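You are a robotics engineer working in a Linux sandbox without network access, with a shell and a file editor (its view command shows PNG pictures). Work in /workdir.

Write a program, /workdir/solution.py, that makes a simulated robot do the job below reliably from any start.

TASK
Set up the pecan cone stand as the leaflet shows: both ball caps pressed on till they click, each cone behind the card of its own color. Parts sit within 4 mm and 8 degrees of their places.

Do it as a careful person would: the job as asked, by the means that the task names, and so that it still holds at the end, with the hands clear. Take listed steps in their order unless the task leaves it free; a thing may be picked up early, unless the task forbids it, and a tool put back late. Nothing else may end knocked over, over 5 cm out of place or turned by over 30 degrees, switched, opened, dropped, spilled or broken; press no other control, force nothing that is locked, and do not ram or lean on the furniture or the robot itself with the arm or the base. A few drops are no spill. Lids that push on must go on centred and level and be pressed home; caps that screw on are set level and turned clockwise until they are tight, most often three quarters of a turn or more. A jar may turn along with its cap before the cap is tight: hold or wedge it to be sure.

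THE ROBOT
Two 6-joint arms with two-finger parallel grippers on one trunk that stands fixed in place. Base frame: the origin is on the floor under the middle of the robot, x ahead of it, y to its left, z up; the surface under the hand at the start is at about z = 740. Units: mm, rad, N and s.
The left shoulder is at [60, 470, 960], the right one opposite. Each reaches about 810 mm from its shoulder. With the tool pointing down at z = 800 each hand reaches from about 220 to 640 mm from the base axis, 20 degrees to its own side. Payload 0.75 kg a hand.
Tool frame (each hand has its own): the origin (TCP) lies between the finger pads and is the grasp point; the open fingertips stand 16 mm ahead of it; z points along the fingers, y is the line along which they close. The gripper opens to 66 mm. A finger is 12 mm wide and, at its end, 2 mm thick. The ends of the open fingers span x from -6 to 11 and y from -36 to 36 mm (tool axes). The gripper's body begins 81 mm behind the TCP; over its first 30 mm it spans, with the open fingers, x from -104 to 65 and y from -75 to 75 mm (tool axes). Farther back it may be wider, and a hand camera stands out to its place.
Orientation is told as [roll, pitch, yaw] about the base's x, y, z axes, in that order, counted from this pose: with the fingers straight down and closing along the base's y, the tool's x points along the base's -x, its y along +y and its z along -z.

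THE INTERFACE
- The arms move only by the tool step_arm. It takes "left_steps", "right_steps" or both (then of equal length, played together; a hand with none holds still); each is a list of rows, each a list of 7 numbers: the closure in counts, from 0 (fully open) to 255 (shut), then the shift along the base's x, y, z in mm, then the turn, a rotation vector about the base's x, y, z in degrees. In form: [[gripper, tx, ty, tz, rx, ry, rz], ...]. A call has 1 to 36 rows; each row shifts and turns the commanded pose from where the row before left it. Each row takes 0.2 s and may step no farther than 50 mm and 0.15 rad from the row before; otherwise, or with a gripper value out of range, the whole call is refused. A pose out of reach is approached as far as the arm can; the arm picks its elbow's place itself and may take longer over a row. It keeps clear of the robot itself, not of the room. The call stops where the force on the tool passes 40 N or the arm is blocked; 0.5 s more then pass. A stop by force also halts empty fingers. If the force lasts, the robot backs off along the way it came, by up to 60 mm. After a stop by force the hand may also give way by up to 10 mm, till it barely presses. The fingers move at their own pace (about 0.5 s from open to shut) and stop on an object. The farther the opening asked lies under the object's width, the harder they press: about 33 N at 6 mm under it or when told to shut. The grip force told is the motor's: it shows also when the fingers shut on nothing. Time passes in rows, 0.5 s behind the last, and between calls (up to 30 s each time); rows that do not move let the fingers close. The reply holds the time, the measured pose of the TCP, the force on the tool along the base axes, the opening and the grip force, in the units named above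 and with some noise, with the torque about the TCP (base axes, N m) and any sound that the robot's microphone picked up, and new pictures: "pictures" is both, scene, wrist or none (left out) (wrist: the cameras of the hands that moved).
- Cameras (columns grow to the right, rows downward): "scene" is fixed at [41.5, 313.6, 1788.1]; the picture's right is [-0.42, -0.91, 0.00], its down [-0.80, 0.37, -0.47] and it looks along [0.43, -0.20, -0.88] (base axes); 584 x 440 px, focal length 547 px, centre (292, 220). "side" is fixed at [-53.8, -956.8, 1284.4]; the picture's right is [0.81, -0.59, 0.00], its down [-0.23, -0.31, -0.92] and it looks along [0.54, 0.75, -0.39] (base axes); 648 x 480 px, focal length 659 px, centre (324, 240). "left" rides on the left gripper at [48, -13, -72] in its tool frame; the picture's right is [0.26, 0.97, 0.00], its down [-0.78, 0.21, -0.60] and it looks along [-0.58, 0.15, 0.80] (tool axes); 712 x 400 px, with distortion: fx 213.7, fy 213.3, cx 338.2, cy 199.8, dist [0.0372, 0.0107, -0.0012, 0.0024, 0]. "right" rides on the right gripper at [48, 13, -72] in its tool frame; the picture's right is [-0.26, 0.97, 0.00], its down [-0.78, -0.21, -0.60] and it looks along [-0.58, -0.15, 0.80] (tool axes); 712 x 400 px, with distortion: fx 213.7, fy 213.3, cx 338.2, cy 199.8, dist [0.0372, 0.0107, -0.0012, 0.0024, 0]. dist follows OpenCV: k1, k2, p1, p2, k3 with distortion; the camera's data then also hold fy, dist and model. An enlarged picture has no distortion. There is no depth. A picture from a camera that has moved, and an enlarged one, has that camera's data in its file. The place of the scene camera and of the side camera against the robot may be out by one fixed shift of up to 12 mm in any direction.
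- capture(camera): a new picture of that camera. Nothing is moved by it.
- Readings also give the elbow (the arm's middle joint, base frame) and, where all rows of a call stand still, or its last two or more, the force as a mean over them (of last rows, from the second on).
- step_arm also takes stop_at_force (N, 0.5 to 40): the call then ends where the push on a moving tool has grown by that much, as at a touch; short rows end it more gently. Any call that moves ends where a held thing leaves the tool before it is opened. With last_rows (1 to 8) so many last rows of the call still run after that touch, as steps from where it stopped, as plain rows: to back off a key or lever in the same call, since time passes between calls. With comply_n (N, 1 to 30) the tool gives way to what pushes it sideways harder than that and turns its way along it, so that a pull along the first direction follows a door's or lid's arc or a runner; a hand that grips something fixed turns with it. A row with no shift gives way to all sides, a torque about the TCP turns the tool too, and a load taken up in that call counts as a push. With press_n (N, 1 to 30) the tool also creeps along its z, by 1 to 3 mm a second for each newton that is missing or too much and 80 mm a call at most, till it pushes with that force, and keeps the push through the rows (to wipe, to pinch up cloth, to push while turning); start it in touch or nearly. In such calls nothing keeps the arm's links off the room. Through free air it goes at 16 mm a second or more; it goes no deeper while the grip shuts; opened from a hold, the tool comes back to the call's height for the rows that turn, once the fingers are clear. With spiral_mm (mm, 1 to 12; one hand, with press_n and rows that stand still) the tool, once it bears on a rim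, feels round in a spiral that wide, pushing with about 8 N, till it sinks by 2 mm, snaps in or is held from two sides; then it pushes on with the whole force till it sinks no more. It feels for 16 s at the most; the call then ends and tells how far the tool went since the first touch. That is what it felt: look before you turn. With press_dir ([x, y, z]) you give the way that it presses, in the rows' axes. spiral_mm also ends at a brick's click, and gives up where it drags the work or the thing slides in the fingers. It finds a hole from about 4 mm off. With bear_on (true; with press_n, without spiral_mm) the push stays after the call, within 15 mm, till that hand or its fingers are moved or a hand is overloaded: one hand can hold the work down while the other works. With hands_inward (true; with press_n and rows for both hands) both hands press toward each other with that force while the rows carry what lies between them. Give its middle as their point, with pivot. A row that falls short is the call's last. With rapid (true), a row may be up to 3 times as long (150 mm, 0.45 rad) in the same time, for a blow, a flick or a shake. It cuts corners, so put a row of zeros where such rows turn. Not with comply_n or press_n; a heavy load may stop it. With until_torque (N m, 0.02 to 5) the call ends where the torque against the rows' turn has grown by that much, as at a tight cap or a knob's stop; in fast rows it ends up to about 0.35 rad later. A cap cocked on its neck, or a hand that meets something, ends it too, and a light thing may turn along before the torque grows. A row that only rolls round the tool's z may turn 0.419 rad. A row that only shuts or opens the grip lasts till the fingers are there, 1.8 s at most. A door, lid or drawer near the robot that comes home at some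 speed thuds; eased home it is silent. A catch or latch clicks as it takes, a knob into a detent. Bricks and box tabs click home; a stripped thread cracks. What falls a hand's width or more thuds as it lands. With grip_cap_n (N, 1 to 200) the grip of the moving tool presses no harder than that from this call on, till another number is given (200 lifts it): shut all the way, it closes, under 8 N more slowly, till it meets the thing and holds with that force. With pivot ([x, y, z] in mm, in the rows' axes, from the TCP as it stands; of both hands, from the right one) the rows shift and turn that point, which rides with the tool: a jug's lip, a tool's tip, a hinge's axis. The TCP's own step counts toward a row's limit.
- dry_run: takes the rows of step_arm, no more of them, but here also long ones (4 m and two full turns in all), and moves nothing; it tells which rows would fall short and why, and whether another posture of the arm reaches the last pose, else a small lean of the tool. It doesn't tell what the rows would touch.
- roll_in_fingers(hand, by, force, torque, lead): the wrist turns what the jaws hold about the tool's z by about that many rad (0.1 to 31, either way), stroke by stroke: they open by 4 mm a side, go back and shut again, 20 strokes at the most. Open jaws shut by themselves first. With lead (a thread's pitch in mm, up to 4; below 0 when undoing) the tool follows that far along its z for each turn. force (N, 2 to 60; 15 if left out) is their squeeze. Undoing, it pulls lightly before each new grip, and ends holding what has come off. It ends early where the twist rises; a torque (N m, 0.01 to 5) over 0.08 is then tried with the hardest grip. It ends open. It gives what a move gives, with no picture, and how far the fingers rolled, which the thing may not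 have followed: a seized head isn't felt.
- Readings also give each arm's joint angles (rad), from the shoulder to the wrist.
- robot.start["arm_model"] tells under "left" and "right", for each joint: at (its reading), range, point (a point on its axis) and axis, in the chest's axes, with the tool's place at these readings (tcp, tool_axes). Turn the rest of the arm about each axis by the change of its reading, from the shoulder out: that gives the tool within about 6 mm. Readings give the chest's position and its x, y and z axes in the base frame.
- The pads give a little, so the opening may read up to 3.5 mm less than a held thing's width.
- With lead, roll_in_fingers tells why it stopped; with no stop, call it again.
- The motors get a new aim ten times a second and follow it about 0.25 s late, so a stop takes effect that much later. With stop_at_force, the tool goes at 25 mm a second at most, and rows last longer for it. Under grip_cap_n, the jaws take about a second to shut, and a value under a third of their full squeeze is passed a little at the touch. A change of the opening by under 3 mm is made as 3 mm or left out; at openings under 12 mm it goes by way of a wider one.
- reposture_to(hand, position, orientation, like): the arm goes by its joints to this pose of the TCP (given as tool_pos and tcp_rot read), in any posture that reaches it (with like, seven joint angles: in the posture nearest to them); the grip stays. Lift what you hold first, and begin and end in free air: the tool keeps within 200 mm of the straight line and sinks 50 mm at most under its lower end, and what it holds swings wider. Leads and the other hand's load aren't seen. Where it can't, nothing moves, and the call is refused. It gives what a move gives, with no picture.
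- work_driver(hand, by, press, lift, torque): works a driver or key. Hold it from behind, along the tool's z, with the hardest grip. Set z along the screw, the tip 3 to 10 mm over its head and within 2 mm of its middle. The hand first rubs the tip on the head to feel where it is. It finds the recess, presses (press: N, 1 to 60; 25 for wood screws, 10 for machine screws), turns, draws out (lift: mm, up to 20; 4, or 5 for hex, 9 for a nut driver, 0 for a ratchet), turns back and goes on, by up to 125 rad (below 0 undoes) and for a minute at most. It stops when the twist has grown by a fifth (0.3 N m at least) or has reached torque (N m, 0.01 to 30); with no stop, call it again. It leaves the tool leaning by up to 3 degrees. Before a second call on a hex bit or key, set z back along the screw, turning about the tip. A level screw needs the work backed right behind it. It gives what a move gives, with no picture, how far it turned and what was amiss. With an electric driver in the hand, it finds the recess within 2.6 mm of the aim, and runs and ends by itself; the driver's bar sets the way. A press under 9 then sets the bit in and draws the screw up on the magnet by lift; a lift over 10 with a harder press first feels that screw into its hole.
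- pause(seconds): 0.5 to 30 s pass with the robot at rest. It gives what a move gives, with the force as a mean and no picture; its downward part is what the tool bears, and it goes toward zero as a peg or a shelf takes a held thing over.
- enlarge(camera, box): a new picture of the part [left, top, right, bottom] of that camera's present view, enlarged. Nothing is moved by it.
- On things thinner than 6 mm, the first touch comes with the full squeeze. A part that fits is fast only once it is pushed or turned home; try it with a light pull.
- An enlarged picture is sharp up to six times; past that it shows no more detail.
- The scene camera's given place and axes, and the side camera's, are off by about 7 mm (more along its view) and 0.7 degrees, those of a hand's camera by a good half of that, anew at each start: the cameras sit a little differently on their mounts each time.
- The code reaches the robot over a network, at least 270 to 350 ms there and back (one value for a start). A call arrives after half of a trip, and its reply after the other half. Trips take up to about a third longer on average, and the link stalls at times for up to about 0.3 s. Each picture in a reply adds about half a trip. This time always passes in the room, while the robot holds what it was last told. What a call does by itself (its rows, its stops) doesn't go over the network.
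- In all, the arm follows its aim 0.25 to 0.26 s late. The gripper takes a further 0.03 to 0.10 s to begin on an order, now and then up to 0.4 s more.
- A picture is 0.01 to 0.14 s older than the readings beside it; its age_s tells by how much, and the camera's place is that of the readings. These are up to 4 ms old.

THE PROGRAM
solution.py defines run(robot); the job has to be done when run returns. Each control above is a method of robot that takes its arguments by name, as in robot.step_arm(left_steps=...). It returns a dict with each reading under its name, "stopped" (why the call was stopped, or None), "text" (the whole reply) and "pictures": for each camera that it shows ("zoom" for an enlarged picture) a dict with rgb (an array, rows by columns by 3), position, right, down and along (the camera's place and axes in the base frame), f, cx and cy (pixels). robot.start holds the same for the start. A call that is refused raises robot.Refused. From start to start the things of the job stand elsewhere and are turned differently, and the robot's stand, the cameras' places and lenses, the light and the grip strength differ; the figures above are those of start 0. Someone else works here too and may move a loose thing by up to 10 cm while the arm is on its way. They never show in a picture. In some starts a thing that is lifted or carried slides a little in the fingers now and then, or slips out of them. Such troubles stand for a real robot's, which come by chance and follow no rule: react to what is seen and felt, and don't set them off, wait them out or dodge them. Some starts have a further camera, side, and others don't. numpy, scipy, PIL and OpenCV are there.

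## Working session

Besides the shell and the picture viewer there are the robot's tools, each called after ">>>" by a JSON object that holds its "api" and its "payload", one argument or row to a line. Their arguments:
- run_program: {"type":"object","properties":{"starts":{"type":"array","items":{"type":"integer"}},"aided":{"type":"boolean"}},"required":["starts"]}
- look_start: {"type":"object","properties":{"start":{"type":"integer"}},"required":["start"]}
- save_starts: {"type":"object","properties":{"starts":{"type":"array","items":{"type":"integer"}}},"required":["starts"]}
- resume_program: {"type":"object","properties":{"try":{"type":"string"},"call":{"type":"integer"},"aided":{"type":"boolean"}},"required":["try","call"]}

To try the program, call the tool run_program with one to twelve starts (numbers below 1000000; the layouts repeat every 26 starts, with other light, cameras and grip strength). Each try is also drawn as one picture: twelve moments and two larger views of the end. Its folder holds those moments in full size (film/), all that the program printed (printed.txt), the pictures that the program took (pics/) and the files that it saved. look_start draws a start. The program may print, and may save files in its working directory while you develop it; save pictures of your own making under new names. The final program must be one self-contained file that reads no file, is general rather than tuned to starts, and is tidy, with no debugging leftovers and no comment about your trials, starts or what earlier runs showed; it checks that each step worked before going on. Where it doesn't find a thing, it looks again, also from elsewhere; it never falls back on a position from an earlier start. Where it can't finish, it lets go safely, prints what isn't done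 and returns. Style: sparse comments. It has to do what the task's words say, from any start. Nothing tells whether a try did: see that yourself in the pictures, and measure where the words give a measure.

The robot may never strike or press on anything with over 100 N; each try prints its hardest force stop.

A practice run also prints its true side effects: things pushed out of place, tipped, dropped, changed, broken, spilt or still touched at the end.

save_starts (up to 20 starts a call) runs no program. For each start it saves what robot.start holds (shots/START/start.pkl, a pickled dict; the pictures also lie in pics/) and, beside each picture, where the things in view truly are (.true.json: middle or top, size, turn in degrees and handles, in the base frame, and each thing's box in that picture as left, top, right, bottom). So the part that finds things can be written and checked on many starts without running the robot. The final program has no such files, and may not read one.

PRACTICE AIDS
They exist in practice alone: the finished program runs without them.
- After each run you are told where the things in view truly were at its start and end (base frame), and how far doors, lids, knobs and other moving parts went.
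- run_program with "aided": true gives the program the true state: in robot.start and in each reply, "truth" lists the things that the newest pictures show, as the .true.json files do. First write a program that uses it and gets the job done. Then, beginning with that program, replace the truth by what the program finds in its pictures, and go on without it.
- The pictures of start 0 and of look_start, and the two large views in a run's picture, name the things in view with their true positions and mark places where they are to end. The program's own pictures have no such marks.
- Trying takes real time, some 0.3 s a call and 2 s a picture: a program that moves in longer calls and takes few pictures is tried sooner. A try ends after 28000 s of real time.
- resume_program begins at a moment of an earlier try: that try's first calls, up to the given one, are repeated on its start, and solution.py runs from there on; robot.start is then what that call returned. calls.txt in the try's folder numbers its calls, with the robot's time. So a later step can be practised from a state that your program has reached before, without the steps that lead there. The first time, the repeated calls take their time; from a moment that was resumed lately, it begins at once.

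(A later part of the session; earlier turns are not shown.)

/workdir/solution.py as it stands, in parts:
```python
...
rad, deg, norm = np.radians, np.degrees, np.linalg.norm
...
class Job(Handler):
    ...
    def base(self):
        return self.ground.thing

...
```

View /workdir/runs/043_start62407/film.png

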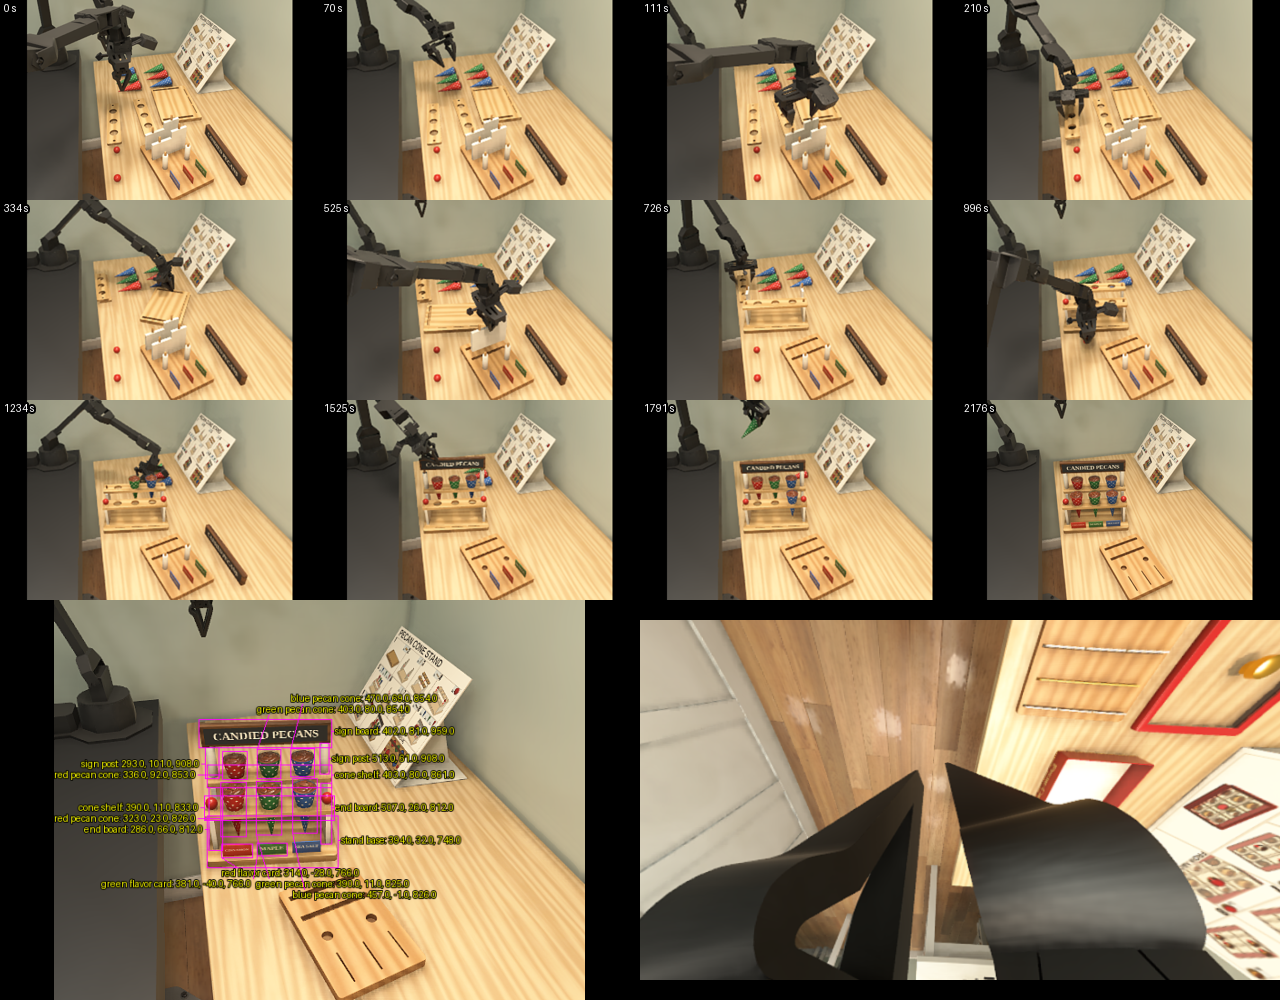

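```bash
cd /workdir && cat > /tmp/meas.py <<'E'
import numpy as np
# base(x,y,yaw) | boards | shelves | posts | sign | cones red,red,green,green,blue,blue | cards red, green
D={
54600:"430 29 -3|543 37 319 49|433 78 428 7|545 73 321 85|432 78|366 82 360 11 433 79 428 7 501 75 496 3|359 -38 427 -42",
57203:"404 39 -29.4|508 -4 314 107|429 84 393 21|526 27 331 139|428 83|369 117 334 55 428 84 393 21 488 50 452 -12|309 9 370 -23",
59805:"382 9 -7|495 10 273 37|388 59 379 -12|500 46 278 73|388 59|320 67 311 -3 388 59 378 -12 455 51 446 -21|306 -56 374 -64",
62407:"394 32 -10|507 26 286 66|403 80 390 11|513 61 293 101|402 81|336 92 323 23 403 80 390 11 470 69 457 -1|314 -28 381 -40",
65009:"401 29 -8|514 27 292 59|409 78 398 8|520 63 298 95|409 78|341 88 331 18 409 78 398 8 476 69 465 -2|323 -34 391 -42",
67611:"400 39 -31|504 -7 312 109|427 81 389 21|523 24 330 139|425 82|368 116 330 56 427 81 389 21 485 47 447 -14|304 10 362 -25",
70213:"399 25 -21|509 -1 299 78|417 71 391 6|522 32 312 112|417 71|354 95 327 30 417 71 390 5 481 47 454 -18|310 -18 374 -42",
72815:"388 14 -6|501 16 278 40|394 63 385 -7|505 51 282 75|393 62|326 70 317 0 394 63 385 -8 461 55 453 -15|313 -53 381 -58",
75417:"447 35 -7|560 36 338 63|454 84 445 14|565 71 343 99|453 84|387 93 377 22 454 85 445 14 522 76 512 5|371 -30 439 -38",
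78021:"410 22 -38.4|507 -36 331 103|442 62 397 6|529 -8 354 131|441 61|389 104 343 48 442 62 396 6 495 20 450 -36|312 8 366 -34",
80623:"370 27 -36|470 -26 288 104|400 67 358 10|490 3 308 133|400 67|344 107 302 50 400 67 357 10 455 28 413 -29|273 9 328 -31",
83225:"404 13 -26|510 -24 309 75|426 57 393 -7|526 8 325 107|425 57|365 87 332 23 426 57 393 -7 487 27 454 -37|310 -23 371 -53"}
A=[]
for s,t in D.items():
    v=[float(x) for x in t.replace('|',' ').split()]; a=np.radians(v[2]); R=np.array([[np.cos(a),-np.sin(a)],[np.sin(a),np.cos(a)]])
    A.append((np.array(v[3:]).reshape(-1,2)-v[:2])@R)
A=np.array(A); m=np.median(A,0); print(np.round(m,1).tolist()); print(np.round(np.linalg.norm(A-m,axis=2).max(1),1))
E
python3 /tmp/meas.py; sed -n '/^class Place/,/^class Thing/p' solution.py | head -70
```

```text
[[112.0, 14.0], [-112.0, 14.5], [0.5, 49.6], [-0.4, -21.1], [112.4, 50.2], [-111.7, 50.3], [-0.1, 49.6], [-67.5, 49.5], [-68.8, -21.3], [0.5, 50.0], [-0.7, -21.4], [68.4, 50.0], [67.5, -21.7], [-67.8, -73.1], [0.5, -72.0]]
[2.5 2.1 1.5 1.4 1.2 2.4 1.4 1.6 1.5 1.7 1.9 2.1]
class Place:
    """Where a part belongs: on a point of one or two parts that are put up before it."""

    def __init__(self, name, kind, paint, *bearers):
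        self.name, self.kind, self.paint, self.bearers, self.thing = name, kind, paint, bearers, None
        self.seat = at(*np.mean([apply(place.seat, point) for place, point in bearers], 0)) if bearers else np.eye(4)
        self.ground = bearers[0][0].ground if bearers else self

    def goal(self):
        points = [apply(place.thing.T, point) for place, point in self.bearers]
        along = points[1] - points[0] if len(points) == 2 else self.bearers[0][0].thing.T[:3, 0]
        return at(*np.mean(points, 0), np.arctan2(along[1], along[0]))

    def entry(self):
        return self.goal() @ pose(rx(CARD_LEAN), CARD_DROP * Z) if self.kind == "card" else self.goal()

    def surroundings(self):
        return surroundings(Thing(self.kind, T=raised(self.goal(), FITS[self.kind][0] / 2)), 30)

    def holds(self, thing, slack=1.0):
        """Whether a thing sits well in this place."""
        point, lean = (np.array([0, 0, 5.0]), 9) if self.kind == "card" else (thing.shape.middle, 5)
        off = norm(apply(thing.T, point) - apply(self.goal(), point))
        high = abs(apply(thing.T, thing.shape.ends)[:, 2] - self.goal()[2, 3]).max()
        return off < 3.2 * slack and high < 2.8 * slack and (deg(tilt_of(thing.T)) < lean * slack or self.kind == "cap")


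def leaflet_steps():
    """The base, and the places in the order of the leaflet."""
    base, ends = Place("base", "base", None), (("left", -END), ("right", END))
    rows = [(paint, COLOURS[paint]) for paint in ("blue", "green", "red")]
    boards = [Place(f"{end} end board", "board", None, (base, (u, 14, 6))) for end, u in ends]
    on_boards = lambda name, kind, point: [Place(f"{end} {name}", kind, None, (board, point))
                                           for (end, _), board in zip(ends, boards)]
    front = Place("front shelf", "shelf", None, *((board, (0, -36, 82)) for board in boards))
    back = Place("back shelf", "shelf", None, *((board, (0, 36, 110)) for board in boards))
    caps, posts = on_boards("ball cap", "cap", (0, -36, 92)), on_boards("sign post", "post", (0, 36, 120))
    cones = lambda row, shelf: [Place(f"{paint} {row} cone", "cone", paint, (shelf, (u, 0, -63))) for paint, u in rows]
    sign = Place("sign", "sign", None, *((post, (0, 0, 71)) for post in posts))
    cards = [Place(f"{paint} card", "card", paint, (base, (u, -72, 6))) for paint, u in rows]
    return base, [*boards[::-1], front, back, *caps, *cones("back", back), *posts, sign, *cones("front", front), *cards]


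class Job(Handler):
    def __init__(self, robot):
        super().__init__(robot)
        self.ground, self.places = leaflet_steps()
        self.troubles = 0

    @property
    def base(self):
        return self.ground.thing

    def left_at(self, place):
        return [t for t in self.things if t.on is self.base and t.seat is place.seat]

    def parts_for(self, place):
        """The parts that may be taken up for a place: the one that sits badly there, or else the loose ones."""
        if any(other.thing for other in self.places for bearer, _ in other.bearers if bearer is place):
            return []
        used = [t for t in self.family(self.base) if not t.fallen] + [other.thing for other in self.places]
        loose = [t for t in self.all(place.kind, place.paint) if t not in used and self.family(t) == [t]]
        return self.left_at(place) or loose

    def site_cost(self, poses):
        """How hard it would be to put the stand up with its base at each of the poses."""
        rack = self.all("rack")[0]
        near = min(self.arms.values(), key=lambda arm: norm(shoulder(arm.side) - rack.middle))
        overhang = self.edge - footprint(self.base, poses)[..., 0].min(1)
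        costs = np.where((overhang < 55) & (poses[:, 0, 3] < 480), np.maximum(overhang, 0) / 60, np.inf)
```

```bash
cd /workdir && sed -n 1,430p solution.py
```

```text
import re
from contextlib import suppress
from copy import copy
from functools import cache, lru_cache
from itertools import product

import cv2
import numpy as np
from scipy.sparse import csr_array
from scipy.sparse.csgraph import dijkstra
from scipy.spatial import ConvexHull
from scipy.spatial.transform import Rotation

# ---------------------------------------------------------------- geometry

X, Y, Z = np.eye(3)
DOWN = np.diag([-1.0, 1.0, -1.0])
rad, deg, norm = np.radians, np.degrees, np.linalg.norm


def rx(a):
    c, s = np.cos(a), np.sin(a)
    return np.array([[1, 0, 0], [0, c, -s], [0, s, c]])


def ry(a):
    c, s = np.cos(a), np.sin(a)
    return np.array([[c, 0, s], [0, 1, 0], [-s, 0, c]])


def rz(a):
    c, s = np.cos(a), np.sin(a)
    return np.array([[c, -s, 0], [s, c, 0], [0, 0, 1]])


def rot(v):
    return cv2.Rodrigues(np.asarray(v, float))[0]


def rotvec(R):
    return Rotation.from_matrix(R).as_rotvec()


def pose(R=None, p=(0, 0, 0)):
    T = np.eye(4)
    if R is not None:
        T[:3, :3] = R
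    T[:3, 3] = p
    return T


def at(x=0.0, y=0.0, z=0.0, yaw=0.0):
    return pose(rz(yaw), (x, y, z))


def raised(T, height):
    return at(z=height) @ T


def backed(T, distance):
    return T @ at(z=-distance)


def inv(T):
    return pose(T[:3, :3].T, -T[:3, :3].T @ T[:3, 3])


def squared_up(T):
    U, _, V = np.linalg.svd(T[:3, :3])
    return pose(U @ V, T[:3, 3])


def apply(T, P):
    return np.asarray(P) @ T[:3, :3].T + T[:3, 3]


def unit(v):
    return v / np.maximum(norm(v, axis=-1, keepdims=True), 1e-12)


def wrap(a):
    return (a + np.pi) % (2 * np.pi) - np.pi


def yaw_of(T):
    return np.arctan2(T[1, 0] - T[0, 1], T[0, 0] + T[1, 1])


def tilt_of(T):
    return np.arccos(np.clip(T[2, 2], -1, 1))


def twist(xi, pivot):
    """The motion that turns by xi[3:] about pivot and shifts by xi[:3]."""
    R = rot(xi[3:])
    return pose(R, pivot + xi[:3] - R @ pivot)


def untwist(M, pivot):
    return np.r_[apply(M, pivot) - pivot, rotvec(M[:3, :3])]


def between(A, B, t):
    R = rot(t * rotvec(B[:3, :3] @ A[:3, :3].T)) @ A[:3, :3]
    return pose(R, A[:3, 3] + t * (B[:3, 3] - A[:3, 3]))


def turn_onto(a, b):
    axis = np.cross(a, b)
    return rot(unit(axis) * np.arctan2(norm(axis), a @ b))


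# ---------------------------------------------------------------- shapes

def circle(n):
    a = (np.arange(n) + 0.5) * 2 * np.pi / n
    return np.c_[np.cos(a), np.sin(a), 0 * a]


class Shape:
    """A rigid thing: sampled edges for the cameras, convex solids for hiding and collisions."""

    def __init__(self):
        # edge columns: point, tangent, normal of face one and of face two, spacing, face one is brighter
        self.edges = np.zeros((0, 14))
        # outline columns: point on the axis, radius, slope, spacing
        self.outlines = np.zeros((0, 6))
        self.lines, self.knobs, self.solids, self.corners = [], [], [], []

    def add(self, P, t, n1, n2, gap, bright):
        rows = np.zeros((len(P), 14))
        rows[:, 0:3], rows[:, 3:6], rows[:, 6:9], rows[:, 9:12] = P, t, n1, n2
        rows[:, 12], rows[:, 13] = gap, bright
        self.edges = np.vstack([self.edges, rows])

    def line(self, a, b, n1, n2, bright=False, gap=1.5):
        a, b = np.array(a, float), np.array(b, float)
        n = max(1, round(norm(b - a) / gap - 0.1))
        self.lines.append((a, b))
        self.add(a + np.outer((np.arange(n) + 0.5) / n, b - a), unit(b - a), n1, n2, gap, bright)

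    def ring(self, centre, r, wall, face=Z, bright=False):
        n = max(16, round(r * 4 / 8) * 8)
        out = circle(n)
        self.add(centre + r * out, np.cross(Z, out), face, wall * out, 2 * np.pi * r / n, bright)

    def rim(self, x, y, z, dx, dy, wall, corner=0.0):
        """The edges of a level rectangle; its walls face out (1) or in (-1)."""
        for n, t, half, length in ((X, Y, dx, dy), (-X, Y, dx, dy), (Y, X, dy, dx), (-Y, X, dy, dx)):
            mid = np.array([x, y, z]) + n * half / 2
            if length > 5:
                reach = t * (length / 2 - corner)
                self.line(mid - reach, mid + reach, Z, wall * n, True)

    def prism(self, outline, thick, frame):
        """The edges of a counter-clockwise outline drawn out along the z of frame."""
        P = np.c_[outline, np.zeros(len(outline))] @ frame.T
        ez = frame[:, 2]
        sides = np.cross(unit(np.roll(P, -1, 0) - P), ez)
        for i, (a, b) in enumerate(zip(P, np.roll(P, -1, 0))):
            for s in (1, -1):
                self.line(a + s * ez * thick / 2, b + s * ez * thick / 2, sides[i], s * ez)
            if thick > 5:
                self.line(a - ez * thick / 2, a + ez * thick / 2, sides[i], sides[i - 1])

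    def solid(self, points):
        points = np.array(points, float)
        self.solids.append(np.unique(ConvexHull(points).equations.round(5), axis=0))
        self.corners.append(points)

    def box(self, xs, ys, zs):
        self.solid([(x, y, z) for x in xs for y in ys for z in zs])

    def turned(self, x, y, z0, r0, z1, r1, drawn=True):
        """An upright cylinder or cone."""
        n = round((z1 - z0) / 1.5 - 0.1)
        t = (np.arange(n) + 0.5) / n
        one = np.ones(n)
        rows = np.c_[x * one, y * one, z0 + t * (z1 - z0), r0 + t * (r1 - r0), one * (r1 - r0) / (z1 - z0), 1.5 * one]
        if drawn:
            self.outlines = np.vstack([self.outlines, rows])
        a = np.arange(10) * np.pi / 5
        self.solid([(x + r * np.cos(b), y + r * np.sin(b), z) for z, r in ((z0, r0), (z1, r1)) for b in a])

    def knob(self, *profile):
        """A convex turned thing that shows only by its outline, from pairs of radius and height."""
        self.knobs.append(np.vstack([r * circle(32) + z * Z for r, z in profile]))
        self.solid(np.vstack([r * circle(8) + z * Z for r, z in profile]))

    def peg(self, x, y, z0, z1):
        self.turned(x, y, z0, 4.0, z1 - 2, 4.0)
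        self.ring(np.array([x, y, z1]), 2.4, 1)

    def seen_from(self, eye):
        """Edge points facing eye: points, tangents, directions into face one, spacings, polarities."""
        E = self.edges
        ray = unit(eye - E[:, :3])
        one, two = (ray * E[:, 6:9]).sum(1), (ray * E[:, 9:12]).sum(1)
        into = np.cross(E[:, 3:6], E[:, 6:9])
        into *= -np.sign((into * E[:, 9:12]).sum(1))[:, None]
        keep = (np.maximum(one, two) > 0.05) & (np.minimum(abs(one), abs(two) + E[:, 13]) > 0.04)
        parts = [np.c_[E[:, :6], into, E[:, 12], E[:, 13] * (one > 0.1)][keep]]
        O = self.outlines
        if len(O):
            d = eye - O[:, :3]
            cos = (O[:, 3] + O[:, 4] * d[:, 2]) / np.maximum(np.hypot(d[:, 0], d[:, 1]), 1e-6)
            for s in (1, -1):
                a = np.arctan2(d[:, 1], d[:, 0]) + s * np.arccos(np.clip(cos, -1, 1))
                out = np.c_[np.cos(a), np.sin(a), 0 * a]
                rows = np.c_[O[:, :3] + out * O[:, 3:4], unit(Z + out * O[:, 4:5]), -out, O[:, 5], 0 * a]
                parts.append(rows[abs(cos) < 0.9])
        for P in self.knobs:
            frame = turn_onto(Z, unit(self.middle - eye))
            Q, flat = (P - eye) @ frame, frame[:, :2].T
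            sides = ConvexHull(Q[:, :2] / Q[:, 2:] * norm(self.middle - eye)).equations
            out = circle(48)[:, :2]
            side = sides[(out @ sides[:, :2].T / sides[:, 2]).argmin(1)]
            r = -side[:, 2:] / (out * side[:, :2]).sum(1, keepdims=True)
            along, into = side[:, 1::-1] * [1, -1] @ flat, -side[:, :2] @ flat
            parts.append(np.c_[self.middle + r * out @ flat, along, into, r / 7.6, 0 * r])
        return np.vstack(parts)

    def bound(self, pitch=5.0):
        P = np.vstack(self.corners)
        self.middle = (P.min(0) + P.max(0)) / 2
        self.radius = norm(P - self.middle, axis=1).max()
        self.box_half = np.ptp(P, axis=0) / 2
        self.ends = np.outer([0.9, -0.9], self.box_half * (self.box_half > 25) * [1, 1, 0])
        self.wires = np.unique(np.vstack([hull_wires(c, pitch) for c in self.corners]).round(2), axis=0)
        return self


def hull_wires(corners, pitch):
    """Points along the edges of a convex solid."""
    hull = ConvexHull(corners)
    points = [corners]
    for face, plane, neighbours in zip(hull.simplices, hull.equations, hull.neighbors):
        for k, other in enumerate(neighbours):
            a, b = corners[np.sort(np.delete(face, k))]
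            if plane[:3] @ hull.equations[other, :3] < 0.999:
                points.append(np.linspace(a, b, int(norm(b - a) / pitch) + 2))
    return np.vstack(points)


def depth_in(shape, P):
    """How far the points lie inside the shape; below zero outside."""
    return np.max([-(P @ S[:, :3].T + S[:, 3]).max(1) for S in shape.solids], axis=0)


def hides(shape, eye, P, grow):
    """Which points the shape hides from eye, all in its own frame."""
    d = P - eye
    along = np.clip(d @ (shape.middle - eye) / (d * d).sum(1), 0, 1)
    near = np.flatnonzero(norm(eye + d * along[:, None] - shape.middle, axis=1) < shape.radius + max(grow, 0))
    hidden = np.zeros(len(P), bool)
    if len(near):
        d = d[near]
        end = 1 - 1.0 / norm(d, axis=1)
        for S in shape.solids:
            rate = d @ S[:, :3].T + 1e-9
            t = (grow - S[:, :3] @ eye - S[:, 3]) / rate
            enter = np.where(rate < 0, t, 0).max(1)
            leave = np.where(rate > 0, t, 1).min(1)
            hidden[near] |= (enter < np.minimum(leave, end)) & (enter > 0)
    return hidden


def gap(a, b, limit):
    """About the least distance between two things, up to limit; below zero where they overlap."""
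    if norm(a.middle - b.middle) > a.shape.radius + b.shape.radius + limit:
        return limit
    for one, other in ((a, b), (b, a)):
        P = apply(inv(other.T) @ one.T, one.shape.wires)
        P = P[(abs(P - other.shape.middle) < other.shape.box_half + max(limit, 0)).all(1)]
        if len(P):
            limit = min(limit, -depth_in(other.shape, P).max())
    return limit


# ---------------------------------------------------------------- the kit

TABLE = 740.0
COLOURS = {"red": -68.0, "green": 0.0, "blue": 68.0}
END = 112.0
CONE_RIM = 112.8
CONE_SLOPE = np.arctan2(24.0 - 1.3, CONE_RIM)


def base_shape():
    s = Shape()
    s.rim(0, 0, 16, 256, 172, 1, 7)
    s.box((-128, 128), (-86, 86), (0, 16))
    for u in (-END, END):
        s.rim(u, 14, 16, 11.2, 129.4, -1)
    for u in COLOURS.values():
        s.rim(u, -72, 16, 57.2, 3, -1)
    return s


def shelf_shape():
    s = Shape()
    s.rim(0, 0, 10, 250, 54, 1, 6)
    s.box((-125, 125), (-27, 27), (0, 10))
    for u, r in ((-END, 4.6), (-68, 16), (0, 16), (68, 16), (END, 4.6)):
        s.ring(np.array([u, 0, 10]), r, -1, Z, True)
    return s


def board_shape():
    s = Shape()
    s.prism([(-64, 0), (64, 0), (64, 110), (6, 110), (6, 82), (-64, 82)], 10, np.array([Y, Z, X]).T)
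    s.box((-5, 5), (-64, 64), (0, 82))
    s.box((-5, 5), (6, 64), (0, 110))
    s.peg(0, -36, 82, 104)
    s.peg(0, 36, 110, 132)
    return s


def post_shape():
    s = Shape()
    s.turned(0, 0, 0, 9, 70, 9)
    s.ring(np.array([0, 0, 70.7]), 8.7, 1)
    s.ring(np.array([0, 0, 0.3]), 8.7, 1, -Z)
    s.peg(0, 0, 71, 85)
    return s


def plate_shape(length, thick, height):
    s = Shape()
    x = length / 2
    s.prism([(-x, 0), (x, 0), (x, height), (-x, height)], thick, np.array([X, Z, -Y]).T)
    s.box((-x, x), (-thick / 2, thick / 2), (0, height))
    return s


def cone_shape():
    s = Shape()
    s.turned(0, 0, 0, 1.3, CONE_RIM, 24.0)
    s.ring(np.array([0, 0, CONE_RIM]), 24.0, 1)
    s.turned(0, 0, CONE_RIM, 22, 122, 9, drawn=False)
    return s


def cap_shape():
    s = Shape()
    s.knob((6.9, 0), (10.7, 5.1), (12, 11), (10.6, 17), (6.9, 20.9), (2.9, 22.5))
    return s


def rack_shape():
    s = Shape()
    s.rim(0, 0, 16, 230, 156, 1, 7)
    s.box((-115, 115), (-78, 78), (0, 16))
    return s


def leaflet_shape():
    s = Shape()
    up, out = rx(rad(-32)) @ Z, rx(rad(-32)) @ -Y
    corners = [np.array([x, 0, 8]) + h * up for x, h in ((-210, 0), (210, 0), (210, 297), (-210, 297))]
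    for a, b in zip(corners, np.roll(corners, -1, 0)):
        s.line(a, b, out, unit(np.cross(b - a, out)))
    s.solid(corners + [(x, 160, 0) for x in (-210, 210)])
    return s


SHAPES = {kind: shape.bound() for kind, shape in {
    "base": base_shape(), "shelf": shelf_shape(), "board": board_shape(), "post": post_shape(),
    "sign": plate_shape(250, 16, 44), "card": plate_shape(56, 2, 40), "cone": cone_shape(), "cap": cap_shape(),
    "rack": rack_shape(), "leaflet": leaflet_shape()}.items()}

# the ways in which things lie on the table, the usual one first, each with the turn (degrees) that changes nothing
UPRIGHT = np.eye(4)
RESTS = {"base": [(UPRIGHT, 360)], "rack": [(UPRIGHT, 360)], "leaflet": [(UPRIGHT, 360)], "shelf": [(UPRIGHT, 180)],
         "cap": [(UPRIGHT, 1)], "cone": [(pose(ry(np.pi / 2 - CONE_SLOPE), (-60, 0, 1.3)), 360)],
         "post": [(UPRIGHT, 1), (pose(ry(np.pi / 2), (-42, 0, 9)), 360)],
         "board": [(UPRIGHT, 360), *((pose(ry(s * np.pi / 2), (-66 * s, 0, 5)), 360) for s in (1, -1))],
         "sign": [(UPRIGHT, 180), (pose(rx(np.pi / 2), (0, 22, 8)), 180)],
         "card": [(UPRIGHT, 180), (pose(rx(np.pi / 2), (0, 20, 1)), 180)]}
# a blank patch of the face (x and z), where there would be print if the thing were upside down
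BLANKS = {"sign": np.s_[-11:-5:0.5, 15:29:0.5], "card": np.s_[-20:20:0.5, 10:17:0.5]}
# the flat parts that something may fall on
FLOORS = {"rack": 16, "base": 16, "shelf": 10}


class Thing:
    def __init__(self, kind, paint=None, T=UPRIGHT, shape=None):
        self.kind, self.paint, self.T = kind, paint, T
        self.shape = shape or SHAPES[kind]
        # what it sits on or in, its place there, and the spread of its pose about that place and a pivot
        self.on, self.seat, self.play, self.pivot = None, None, None, self.shape.middle
        self.blur, self.margin = 0.2, 0.0
        # its place in the rack, whether it has clicked onto a peg, and the tones in which it has shown
        self.home, self.fast, self.tones = None, False, []
        # which of its rests it is in, whether it lies loosely as it fell, and the poses that it may have fallen into
        self.rest, self.fallen, self.berths = 0, False, []
        # for a cap that may have rolled: the way its hole faces, or zero while that is unknown
        self.facing = None

    def __str__(self):
        return f"{self.paint} {self.kind}" if self.paint and self.kind in ("cone", "card") else self.kind

    def sit(self, on, seat, play, pivot=(0, 0, 0)):
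        self.on, self.seat, self.play, self.pivot, self.fallen = on, seat, play, np.array(pivot, float), False

    def upset(self):
        self.facing = np.zeros(3) if self.kind == "cap" else None

    @property
    def middle(self):
        return apply(self.T, self.shape.middle)


def stocked_rack():
    rack = Thing("rack")
    parts = [Thing("board", "white", at(x, 0, 6)) for x in (-92, -42)]
    parts += [Thing("post", "white", at(8, y, 6)) for y in (-42, 42)]
    parts += [Thing("card", None, at(72, y, 6)) for y in (-44, 4, 52)]
    for part in parts:
        part.sit(rack, part.T, sliding(0.5, 0.4))
        part.home = part.T[:3, 3]
    return [rack] + parts


# ---------------------------------------------------------------- vision

BINS = 16


def tone(rgb):
```

```bash
cd /workdir && cat src/j_job.py | sed -n 60,460p
```

```text
    return base, [*boards[::-1], front, back, *caps, *cones("back", back), *posts, sign, *cones("front", front), *cards]


class Job(Handler):
    def __init__(self, robot):
        super().__init__(robot)
        self.ground, self.places = leaflet_steps()
        self.troubles = 0

    @property
    def base(self):
        return self.ground.thing

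    def left_at(self, place):
        return [t for t in self.things if t.on is self.base and t.seat is place.seat]

    def parts_for(self, place):
        """The parts that may be taken up for a place: the one that sits badly there, or else the loose ones."""
        if any(other.thing for other in self.places for bearer, _ in other.bearers if bearer is place):
            return []
        used = [t for t in self.family(self.base) if not t.fallen] + [other.thing for other in self.places]
        loose = [t for t in self.all(place.kind, place.paint) if t not in used and self.family(t) == [t]]
        return self.left_at(place) or loose

    def site_cost(self, poses):
        """How hard it would be to put the stand up with its base at each of the poses."""
        rack = self.all("rack")[0]
        near = min(self.arms.values(), key=lambda arm: norm(shoulder(arm.side) - rack.middle))
        overhang = self.edge - footprint(self.base, poses)[..., 0].min(1)
        costs = np.where((overhang < 55) & (poses[:, 0, 3] < 480), np.maximum(overhang, 0) / 60, np.inf)
        for place in self.places:
            if place.kind in ("board", "card", "shelf", "sign") and np.isfinite(costs).any():
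                arm = near if place.kind in ("board", "card") else self.other(near)
                grips, ok = LIFTS[place.kind], costs < 9
                costs[ok] += Stances(self, arm, None, poses[ok] @ place.seat, grips, grips.rise).best.min(1)
                costs[~ok] = np.inf
        return costs

    def bring_base(self):
        """Does the next move that gets the base to where both arms can work on it; tells whether it is there."""
        self.empty_hands()
        if not self.all("base") or not self.all("rack"):
            raise Trouble("the base or the rack of parts isn't to be found")
        self.ground.thing = self.all("base")[0]
        movable = [t for t in self.things if t.kind in MOVABLE]
        way = self.way_over_table(self.base, self.site_cost, movable)
        if way is None:
            raise Trouble("there is no way to get the base within reach")
        if len(way) == 1:
            return True
        prints = footprint(self.base, way[1:])
        blocking = [t for t in movable if floor_room(prints, [t]).min() < 10]
        if blocking and not self.move_aside(blocking, way[-1], [Thing("base", T=T) for T in way]):
            raise Trouble(f"the {blocking[0]} can't be got out of the way of the base")
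        if not blocking and not self.slide(self.base, way):
            raise Trouble("there is no hold to slide the base by")
        return False

    def move_aside(self, things, site, keep_clear):
        """Lays one of the things where it can be got to the base at site later on; tells whether it could."""
        plans = []
        for thing in [self.family(t)[-1] for t in things]:
            place = next(p for p in self.places[::-1] if p.kind == thing.kind and p.paint in (None, thing.paint))
            stops, ends = self.stops(thing, keep_clear=keep_clear), self.stances(thing, [site @ place.seat])
            plans.append((self.by_table(self.starts(thing), stops, ends), thing))
        plan, thing = min(plans, key=lambda some: some[0][0])
        return self.shift(thing, LIFTS[thing.kind], plan) or any(self.make_handy(t, None) for _, t in plans)

    def fill(self, place):
        """Does the next move that gets a part to its place; tells whether it is there."""
        if self.base not in self.things:
            raise Trouble("the stand isn't to be found")
        for thing, *_ in self.lost:
            if thing.fallen and thing.kind == place.kind and self.troubles < 3:
                raise Trouble(f"the {thing} isn't to be found")
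        holders = lambda: [arm for arm in self.arms.values() if arm.held]
        if len(holders()) != 1 or self.troubles % 2 == 0 or holders()[0].held.facing is not None:
            self.empty_hands()
            if place.kind == "card":
                self.name_cards()
            if self.already_there(place):
                return True
            parts = self.parts_for(place)
            astray = [t for t in parts if t.fallen or toppled(t)]
            free = all(gap(t, Thing(place.kind, T=place.goal()), 1) > 0 for t in astray)
            if not (self.fetch(astray, place) or free and self.fetch([t for t in parts if t not in astray], place)):
                raise Trouble(f"no part can be got to the place of the {place.name}")
        return any(self.put_up(arm, place) for arm in holders())

    def name_cards(self):
        """Tells the cards apart by the hues in which they show; one that has hardly shown is looked at first."""
        cards = [card for card in self.all("card") if not card.paint]
        for card, turn, arm in product(cards, (-90, 90), self.arms.values()):
            if sum(map(len, card.tones)) < 120:
                heading = deg(yaw_of(card.T)) + turn
                with suppress(Trouble):
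                    self.travel(arm, pointing(card.middle + rz(rad(heading)) @ [-90, 0, 130], heading))
                    self.look([arm.name], surroundings(card, 60), {card: 2})
        hues = {card: np.median(np.vstack([np.zeros(3), *card.tones]), 0) for card in cards}
        for paint, tint in (("red", Y), ("blue", Z), ("green", -Y - Z))[:len(hues)]:
            card = max(hues, key=lambda card: hues[card] @ tint)
            card.paint = paint
            del hues[card]

    def already_there(self, place):
        """Has a close look at what was left at a place or fell into it; tells whether that sits well."""
        for thing in self.all(place.kind, place.paint):
            if thing.fallen and place.holds(thing, 1.5):
                self.leave(thing, place)
        for thing in self.left_at(place):
            stances = self.stances(thing, [place.entry()])
            cost, arm, hold, _ = self.direct(stances, stances)
            if cost < np.inf:
                arm.set_fingers(LIFTS[thing.kind].opening)
                self.travel(arm, raised(place.entry() @ hold, LIFTS[thing.kind].rise))
                if self.settle(arm, place, thing):
                    return True
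        return False

    def ends(self, thing, place, grips=None):
        return self.stances(thing, [place.entry()], grips, FITS[place.kind][0] + 8)

    def fetch(self, parts, place):
        """Gets one of the parts into a hand that can put it up, or a step nearer to that; tells whether it could."""
        rolled = [t for t in parts if t.facing is not None]
        if rolled == parts:
            return any(way(cap, place) for way in (self.right_cap, self.make_room) for cap in rolled)
        parts = [t for t in parts if t not in rolled]
        plans = [(*self.direct(self.starts(t, grips), self.ends(t, place, grips)), t, grips)
                 for t in parts for grips in lifts(t)]
        if any(plan[0] < np.inf for plan in plans):
            _, arm, hold, _, thing, grips = min(plans, key=lambda plan: plan[0])
            self.take(arm, thing, hold, grips)
            return True
        ways = self.pass_on, self.turn_round, self.clear_away, self.reach_for, self.make_handy
        ways = *ways[::1 if self.troubles < 4 else -1], self.make_room
        return any(way(thing, place) for way in ways for thing in parts)

    def pass_on(self, thing, place):
        """Takes a thing up and hands it to the other arm."""
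        return any(self.relay(thing, self.starts(thing, grips), self.ends(thing, place)) for grips in lifts(thing))

    def turn_round(self, thing, place):
        """Lays a thing down where it can be taken with a hold that suits its place."""
        plan = lambda grips: self.by_table(self.starts(thing, grips), self.stops(thing, grips),
                                           self.ends(thing, place, grips))
        return thing.kind != "card" and any(self.shift(thing, grips, plan(grips)) for grips in lifts(thing))

    def clear_away(self, thing, place):
        """Lays a thing that has fallen awkwardly flat on the table, within reach of the arm that needs it."""
        if not (thing.fallen or toppled(thing)):
            return False
        poses, extra = self.free_spots(thing)
        ends = self.ends(thing, place)[::-1 if toppled(thing) else 1]
        stops = self.stances(thing, poses, lifts(thing)[0])
        extra += np.min([stop.best.min(1) + end.least() for stop, end in zip(stops, ends)], 0)
        plan = lambda grips: self.direct(self.starts(thing, grips), self.stances(thing, poses, grips, extra=extra))
        return any(self.shift(thing, grips, plan(grips)) for grips in lifts(thing) + SPARE.get(thing.kind, []))

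    def reach_for(self, thing, place):
        """Tips a far sign into the fingers of one arm and hands it to the other."""
        if thing.kind != "sign" or toppled(thing):
            return False
        options = [(self.stances(thing, [thing.T @ tip], FAR_OFF, slant=0.9), tip) for tip in TIPS]
        options.sort(key=lambda option: min(some.best.min() for some in option[0]))
        ends = self.ends(thing, place)
        return any(self.relay(thing, starts, ends, tip) for starts, tip in options)

    def make_handy(self, thing, _):
        """Slides a thing that lies too far off or too close to the robot to be lifted."""
        def worth(poses):
            costs = np.min([some.best.min(1) for some in self.stances(thing, poses)], 0)
            return np.where(footprint(thing, poses)[..., 0].min(1) > PLATFORM + 65, 3 * costs, np.inf)

        if thing.kind not in SLIDES or thing.on is not None or thing.fallen or toppled(thing):
            return False
        way = self.way_over_table(thing, worth)
        return way is not None and self.slide(thing, way)

    def make_room(self, thing, _):
        """Lays the nearest of the loose parts round a thing elsewhere."""
        loose = [t for t in self.things if t.kind in MOVABLE and t is not thing and (t.on is None or t.fallen)]
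        near = sorted((t for t in loose if gap(t, thing, 70) < 70), key=lambda t: gap(t, thing, 70))
        return any(self.move_aside([t], self.base.T, [body(0.0, 0.0, surroundings(thing, 60))]) for t in near)

    def put_up(self, arm, place):
        thing, ground, (depth, tolerance, _) = arm.held, place.ground.thing, FITS[place.kind]
        thing.berths.append(place.goal())
        self.best_stance(arm, [place.entry()], depth + 8)
        tool = lambda height: raised(place.entry(), height) @ inv(arm.grip)
        self.travel(arm, tool(depth + 15))
        self.watch_held(arm, place.surroundings(), [ground])
        if self.crowding(arm, thing, tool(0), arm.grips, 0) == np.inf:
            raise Trouble(f"the {thing} sits awkwardly in the fingers")
        if place.kind == "cone":
            depth = 25
            arm.move(tool(depth + 20), speed=8)
        ends = lambda: apply(arm.grip, thing.shape.ends)
        under = lambda height: arm.miss(tool(height), ends())[:, 2]
        look = lambda: self.watch_held(arm, place.surroundings(), [ground], 2, thorough=attempt > 2)
        arm.snapped = entered = False
        for attempt in range(18):
            looking = entered or attempt % 3 == 0
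            self.line_up(arm, lambda: tool(depth + 3), ends(), tolerance, look=look if looking else None)
            arm.move(tool(depth - (4.5 if place.kind == "card" else 6)), speed=2.5)
            entered = under(depth).min() > 2.2
            if entered and self.seat(arm, place, look):
                break
            for _ in range(3):
                arm.move(raised(arm.T, 3 + max(under(depth + 3).max(), 3)), speed=4)
                if under(depth + 3).max() < 0:
                    break
        else:
            thing.upset()
            raise Trouble(f"the {thing} doesn't go in")
        self.leave(thing, place)
        self.let_go(arm)
        thing.fast = place.kind == "cap" and arm.snapped
        return self.settle(arm, place, thing)

    def leave(self, thing, place):
        depth, _, play = FITS[place.kind]
        thing.sit(place.ground.thing, place.seat, play, (0, 0, depth))
        thing.rest = 0
        if place.kind in ("cap", "card"):
            thing.T = place.goal()

    def seat(self, arm, place, look):
        """Takes a part that has entered its place on down; tells whether it may be let go."""
        thing, goal = arm.held, place.goal()
        if place.kind == "cone":
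            arm.move(raised(goal, 1) @ inv(arm.grip), speed=5)
            return True
        if place.kind == "card":
            pried = arm.grip @ twist(np.r_[0, 0, 0, -CARD_PRY * X], thing.pivot)
            arm.move(raised(place.entry(), -1) @ pose(rx(-CARD_PRY)) @ inv(pried), speed=3)
            look()
            return place.holds(thing, 2.8)
        arm.move(raised(goal, -2) @ inv(arm.grip), speed=5)
        if place.kind == "cap":
            if arm.snapped or place.holds(thing, 1.15) and self.press_home(arm, (9, 13, 16, 19)):
                return True
            # if the hand has gone deeper than the cap can, the fingers have slid
            arm.hold(thing, inv(arm.T) @ raised(thing.T, max(goal[2, 3] - thing.T[2, 3], 0)))
            look()
            # a cap that is half way down its peg rights itself when it is let go
            off = thing.middle - apply(place.goal(), thing.shape.middle)
            return norm(off[:2]) < 5 and -3.5 < off[2] < 7
        for force in (4, 7, 11):
            arm.push(force, force, force, 0, 0)
            if thing.T[2, 3] < goal[2, 3] + 1:
                break
        look()
        return place.holds(thing, 1.3)

    def settle(self, arm, place, thing):
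        """Looks at a part left at its place, and presses a cap that hasn't clicked; tells whether it sits well."""
        sure, = self.look([arm.name, *self.fixed], place.surroundings(), {thing: 3})
        if sure < 0.45 and not thing.fast:
            if sure < 0.3:
                self.lose(thing)
            raise Trouble(f"the {thing} isn't to be seen at its place")
        if place.kind == "cap" and not thing.fast:
            self.press_cap(arm, place, thing)
        if thing.fast or place.holds(thing):
            place.thing = thing
        return place.thing is not None

    def press_home(self, arm, forces):
        """Bears down harder and harder till a cap snaps on, or the fingers slide; tells whether it snapped."""
        lowest = arm.T[2, 3] - 4.5
        with suppress(Trouble):
            for force in forces:
                if arm.snapped or arm.T[2, 3] < lowest or arm.load > 26:
                    break
                arm.push(force, force, force)
        arm.push(0, 0)
        return arm.snapped

    def press_cap(self, arm, place, cap):
        """Presses a cap that sits on its peg with the tips of the fingers."""
        arm.set_fingers(7)
        arm.snapped, R = False, arm.T[:3, :3]
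        tool = lambda height: pose(R, apply(place.goal(), (0, 0, 23 + height)) - R @ TIP)
        for _ in range(3):
            self.line_up(arm, lambda: tool(7), [TIP], 1.0)
            arm.move(tool(-1), speed=2.5)
            self.press_home(arm, (9, 13, 16, 19, 22))
            arm.move(raised(arm.T, 25), speed=10)
            cap.fast = arm.snapped
            self.sight([arm.name, *self.fixed], place.surroundings(), {cap: 3, self.base: 3})
            if cap.fast or not place.holds(cap):
                break

    def set_aside(self, arm):
        """Lays the held thing on the table; what doesn't stand by itself goes back into the rack."""
        thing, rack = arm.held, Place("rack", "rack", None)
        if thing.kind in ("board", "card") and not toppled(thing) and self.all("rack"):
            rack.thing = self.all("rack")[0]
            self.put_up(arm, Place("rack", thing.kind, thing.paint, (rack, thing.home)))
        else:
            poses, extra = self.free_spots(thing)
            self.lay(arm, self.best_stance(arm, poses, 0, extra))

    def put_down(self, arm):
        """Lowers the held thing onto a free part of the table, however it sits in the fingers."""
        thing, T = arm.held, self.parks[arm.name]
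        P = apply(T, np.vstack([apply(arm.grip, thing.shape.wires), TIP]))
        for spot in self.free_spots(thing)[0][::50]:
            with suppress(Trouble):
                if arm.held and not arm.has_dropped:
                    self.travel(arm, at(*spot[:2, 3] - P[:, :2].mean(0), TABLE + 25 - P[:, 2].min()) @ T)
                    arm.move(raised(arm.T, -23), speed=4)
                    self.lose(thing)
                    self.let_go(arm)

    def empty_hands(self):
        for arm in [arm for arm in self.arms.values() if arm.held]:
            try:
                self.set_aside(arm)
            except Trouble:
                self.back_off(arm)
                if arm.held:
                    self.put_down(arm)
                raise

    def persist(self, move, *arguments):
        """Repeats a move, recovering from what goes wrong, till it tells that its step is done."""
        self.troubles, self.setbacks, upset = 0, [], False
        for _ in range(20):
            try:
                if upset:
                    self.recover(self.troubles - 1)
                upset = False
                if move(*arguments):
                    return
            except (Trouble, self.robot.Refused, np.linalg.LinAlgError) as trouble:
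                print(f"{trouble}; looking again")
                self.troubles, upset = self.troubles + 1, True
                self.setbacks += [arm.T for arm in self.arms.values()]
                if self.troubles > 8:
                    raise
        raise Trouble("many moves led nowhere")

    def inspect(self):
        """Looks the stand over from its front, and frees the places whose parts are amiss; tells whether none is."""
        arm = min(self.arms.values(), key=lambda arm: apply(inv(self.base.T), shoulder(arm.side))[1])
        self.park(self.other(arm))
        toward = deg(yaw_of(self.base.T)) + 90
        for back, height, lean in ((380, 250, 60), (330, 270, 55), (260, 250, 45), (160, 260, 20)):
            with suppress(Trouble):
                self.travel(arm, pointing(apply(self.base.T, (0, -back, height)), toward, lean, toward))
                break
        P = round_about(self.base.T[:3, 3], 130, 245)
        views = [self.snap(camera, P) for camera in (arm.name, *self.fixed)]
        self.park(arm)
        views += [self.snap(camera, P) for camera in self.fixed]
        self.fit(views, {self.base: 2})
        amiss = []
        for place in self.places:
            thing = place.thing
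            others = [t for t in self.things if t is not thing]
            sure = support([Trace(view, [thing], others) for view in views])
            if not place.holds(thing, 1.2) if sure > 0.4 else share_shown(views, [thing], others) > 0.3:
                amiss.append(place)
        for place in amiss:
            print(f"the {place.name} seems out of place")
            place.thing = None
        return not amiss

    def assemble(self):
        self.persist(self.survey)
        self.persist(self.bring_base)
        for _ in range(3):
            for place in self.places:
                if not place.thing:
                    self.persist(self.fill, place)
            if self.inspect():
                return

    def stand_down(self):
        """Lets go of everything and gets the hands clear."""
        for move in (self.back_off, self.set_aside, self.put_down, self.park):
            for arm in self.arms.values():
                if arm.held or move in (self.back_off, self.park):
                    with suppress(Trouble, self.robot.Refused):
                        move(arm)


def run(robot):
    job = Job(robot)
    try:
        job.assemble()
    except Exception as trouble:
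        print(f"giving up: {trouble}")
        job.stand_down()
    undone = [place.name for place in job.places if not place.thing]
    undone += [f"the click of the {p.name}" for p in job.places if p.kind == "cap" and p.thing and not p.thing.fast]
    print("not done: " + ", ".join(undone) if undone else "the stand is set up")
```

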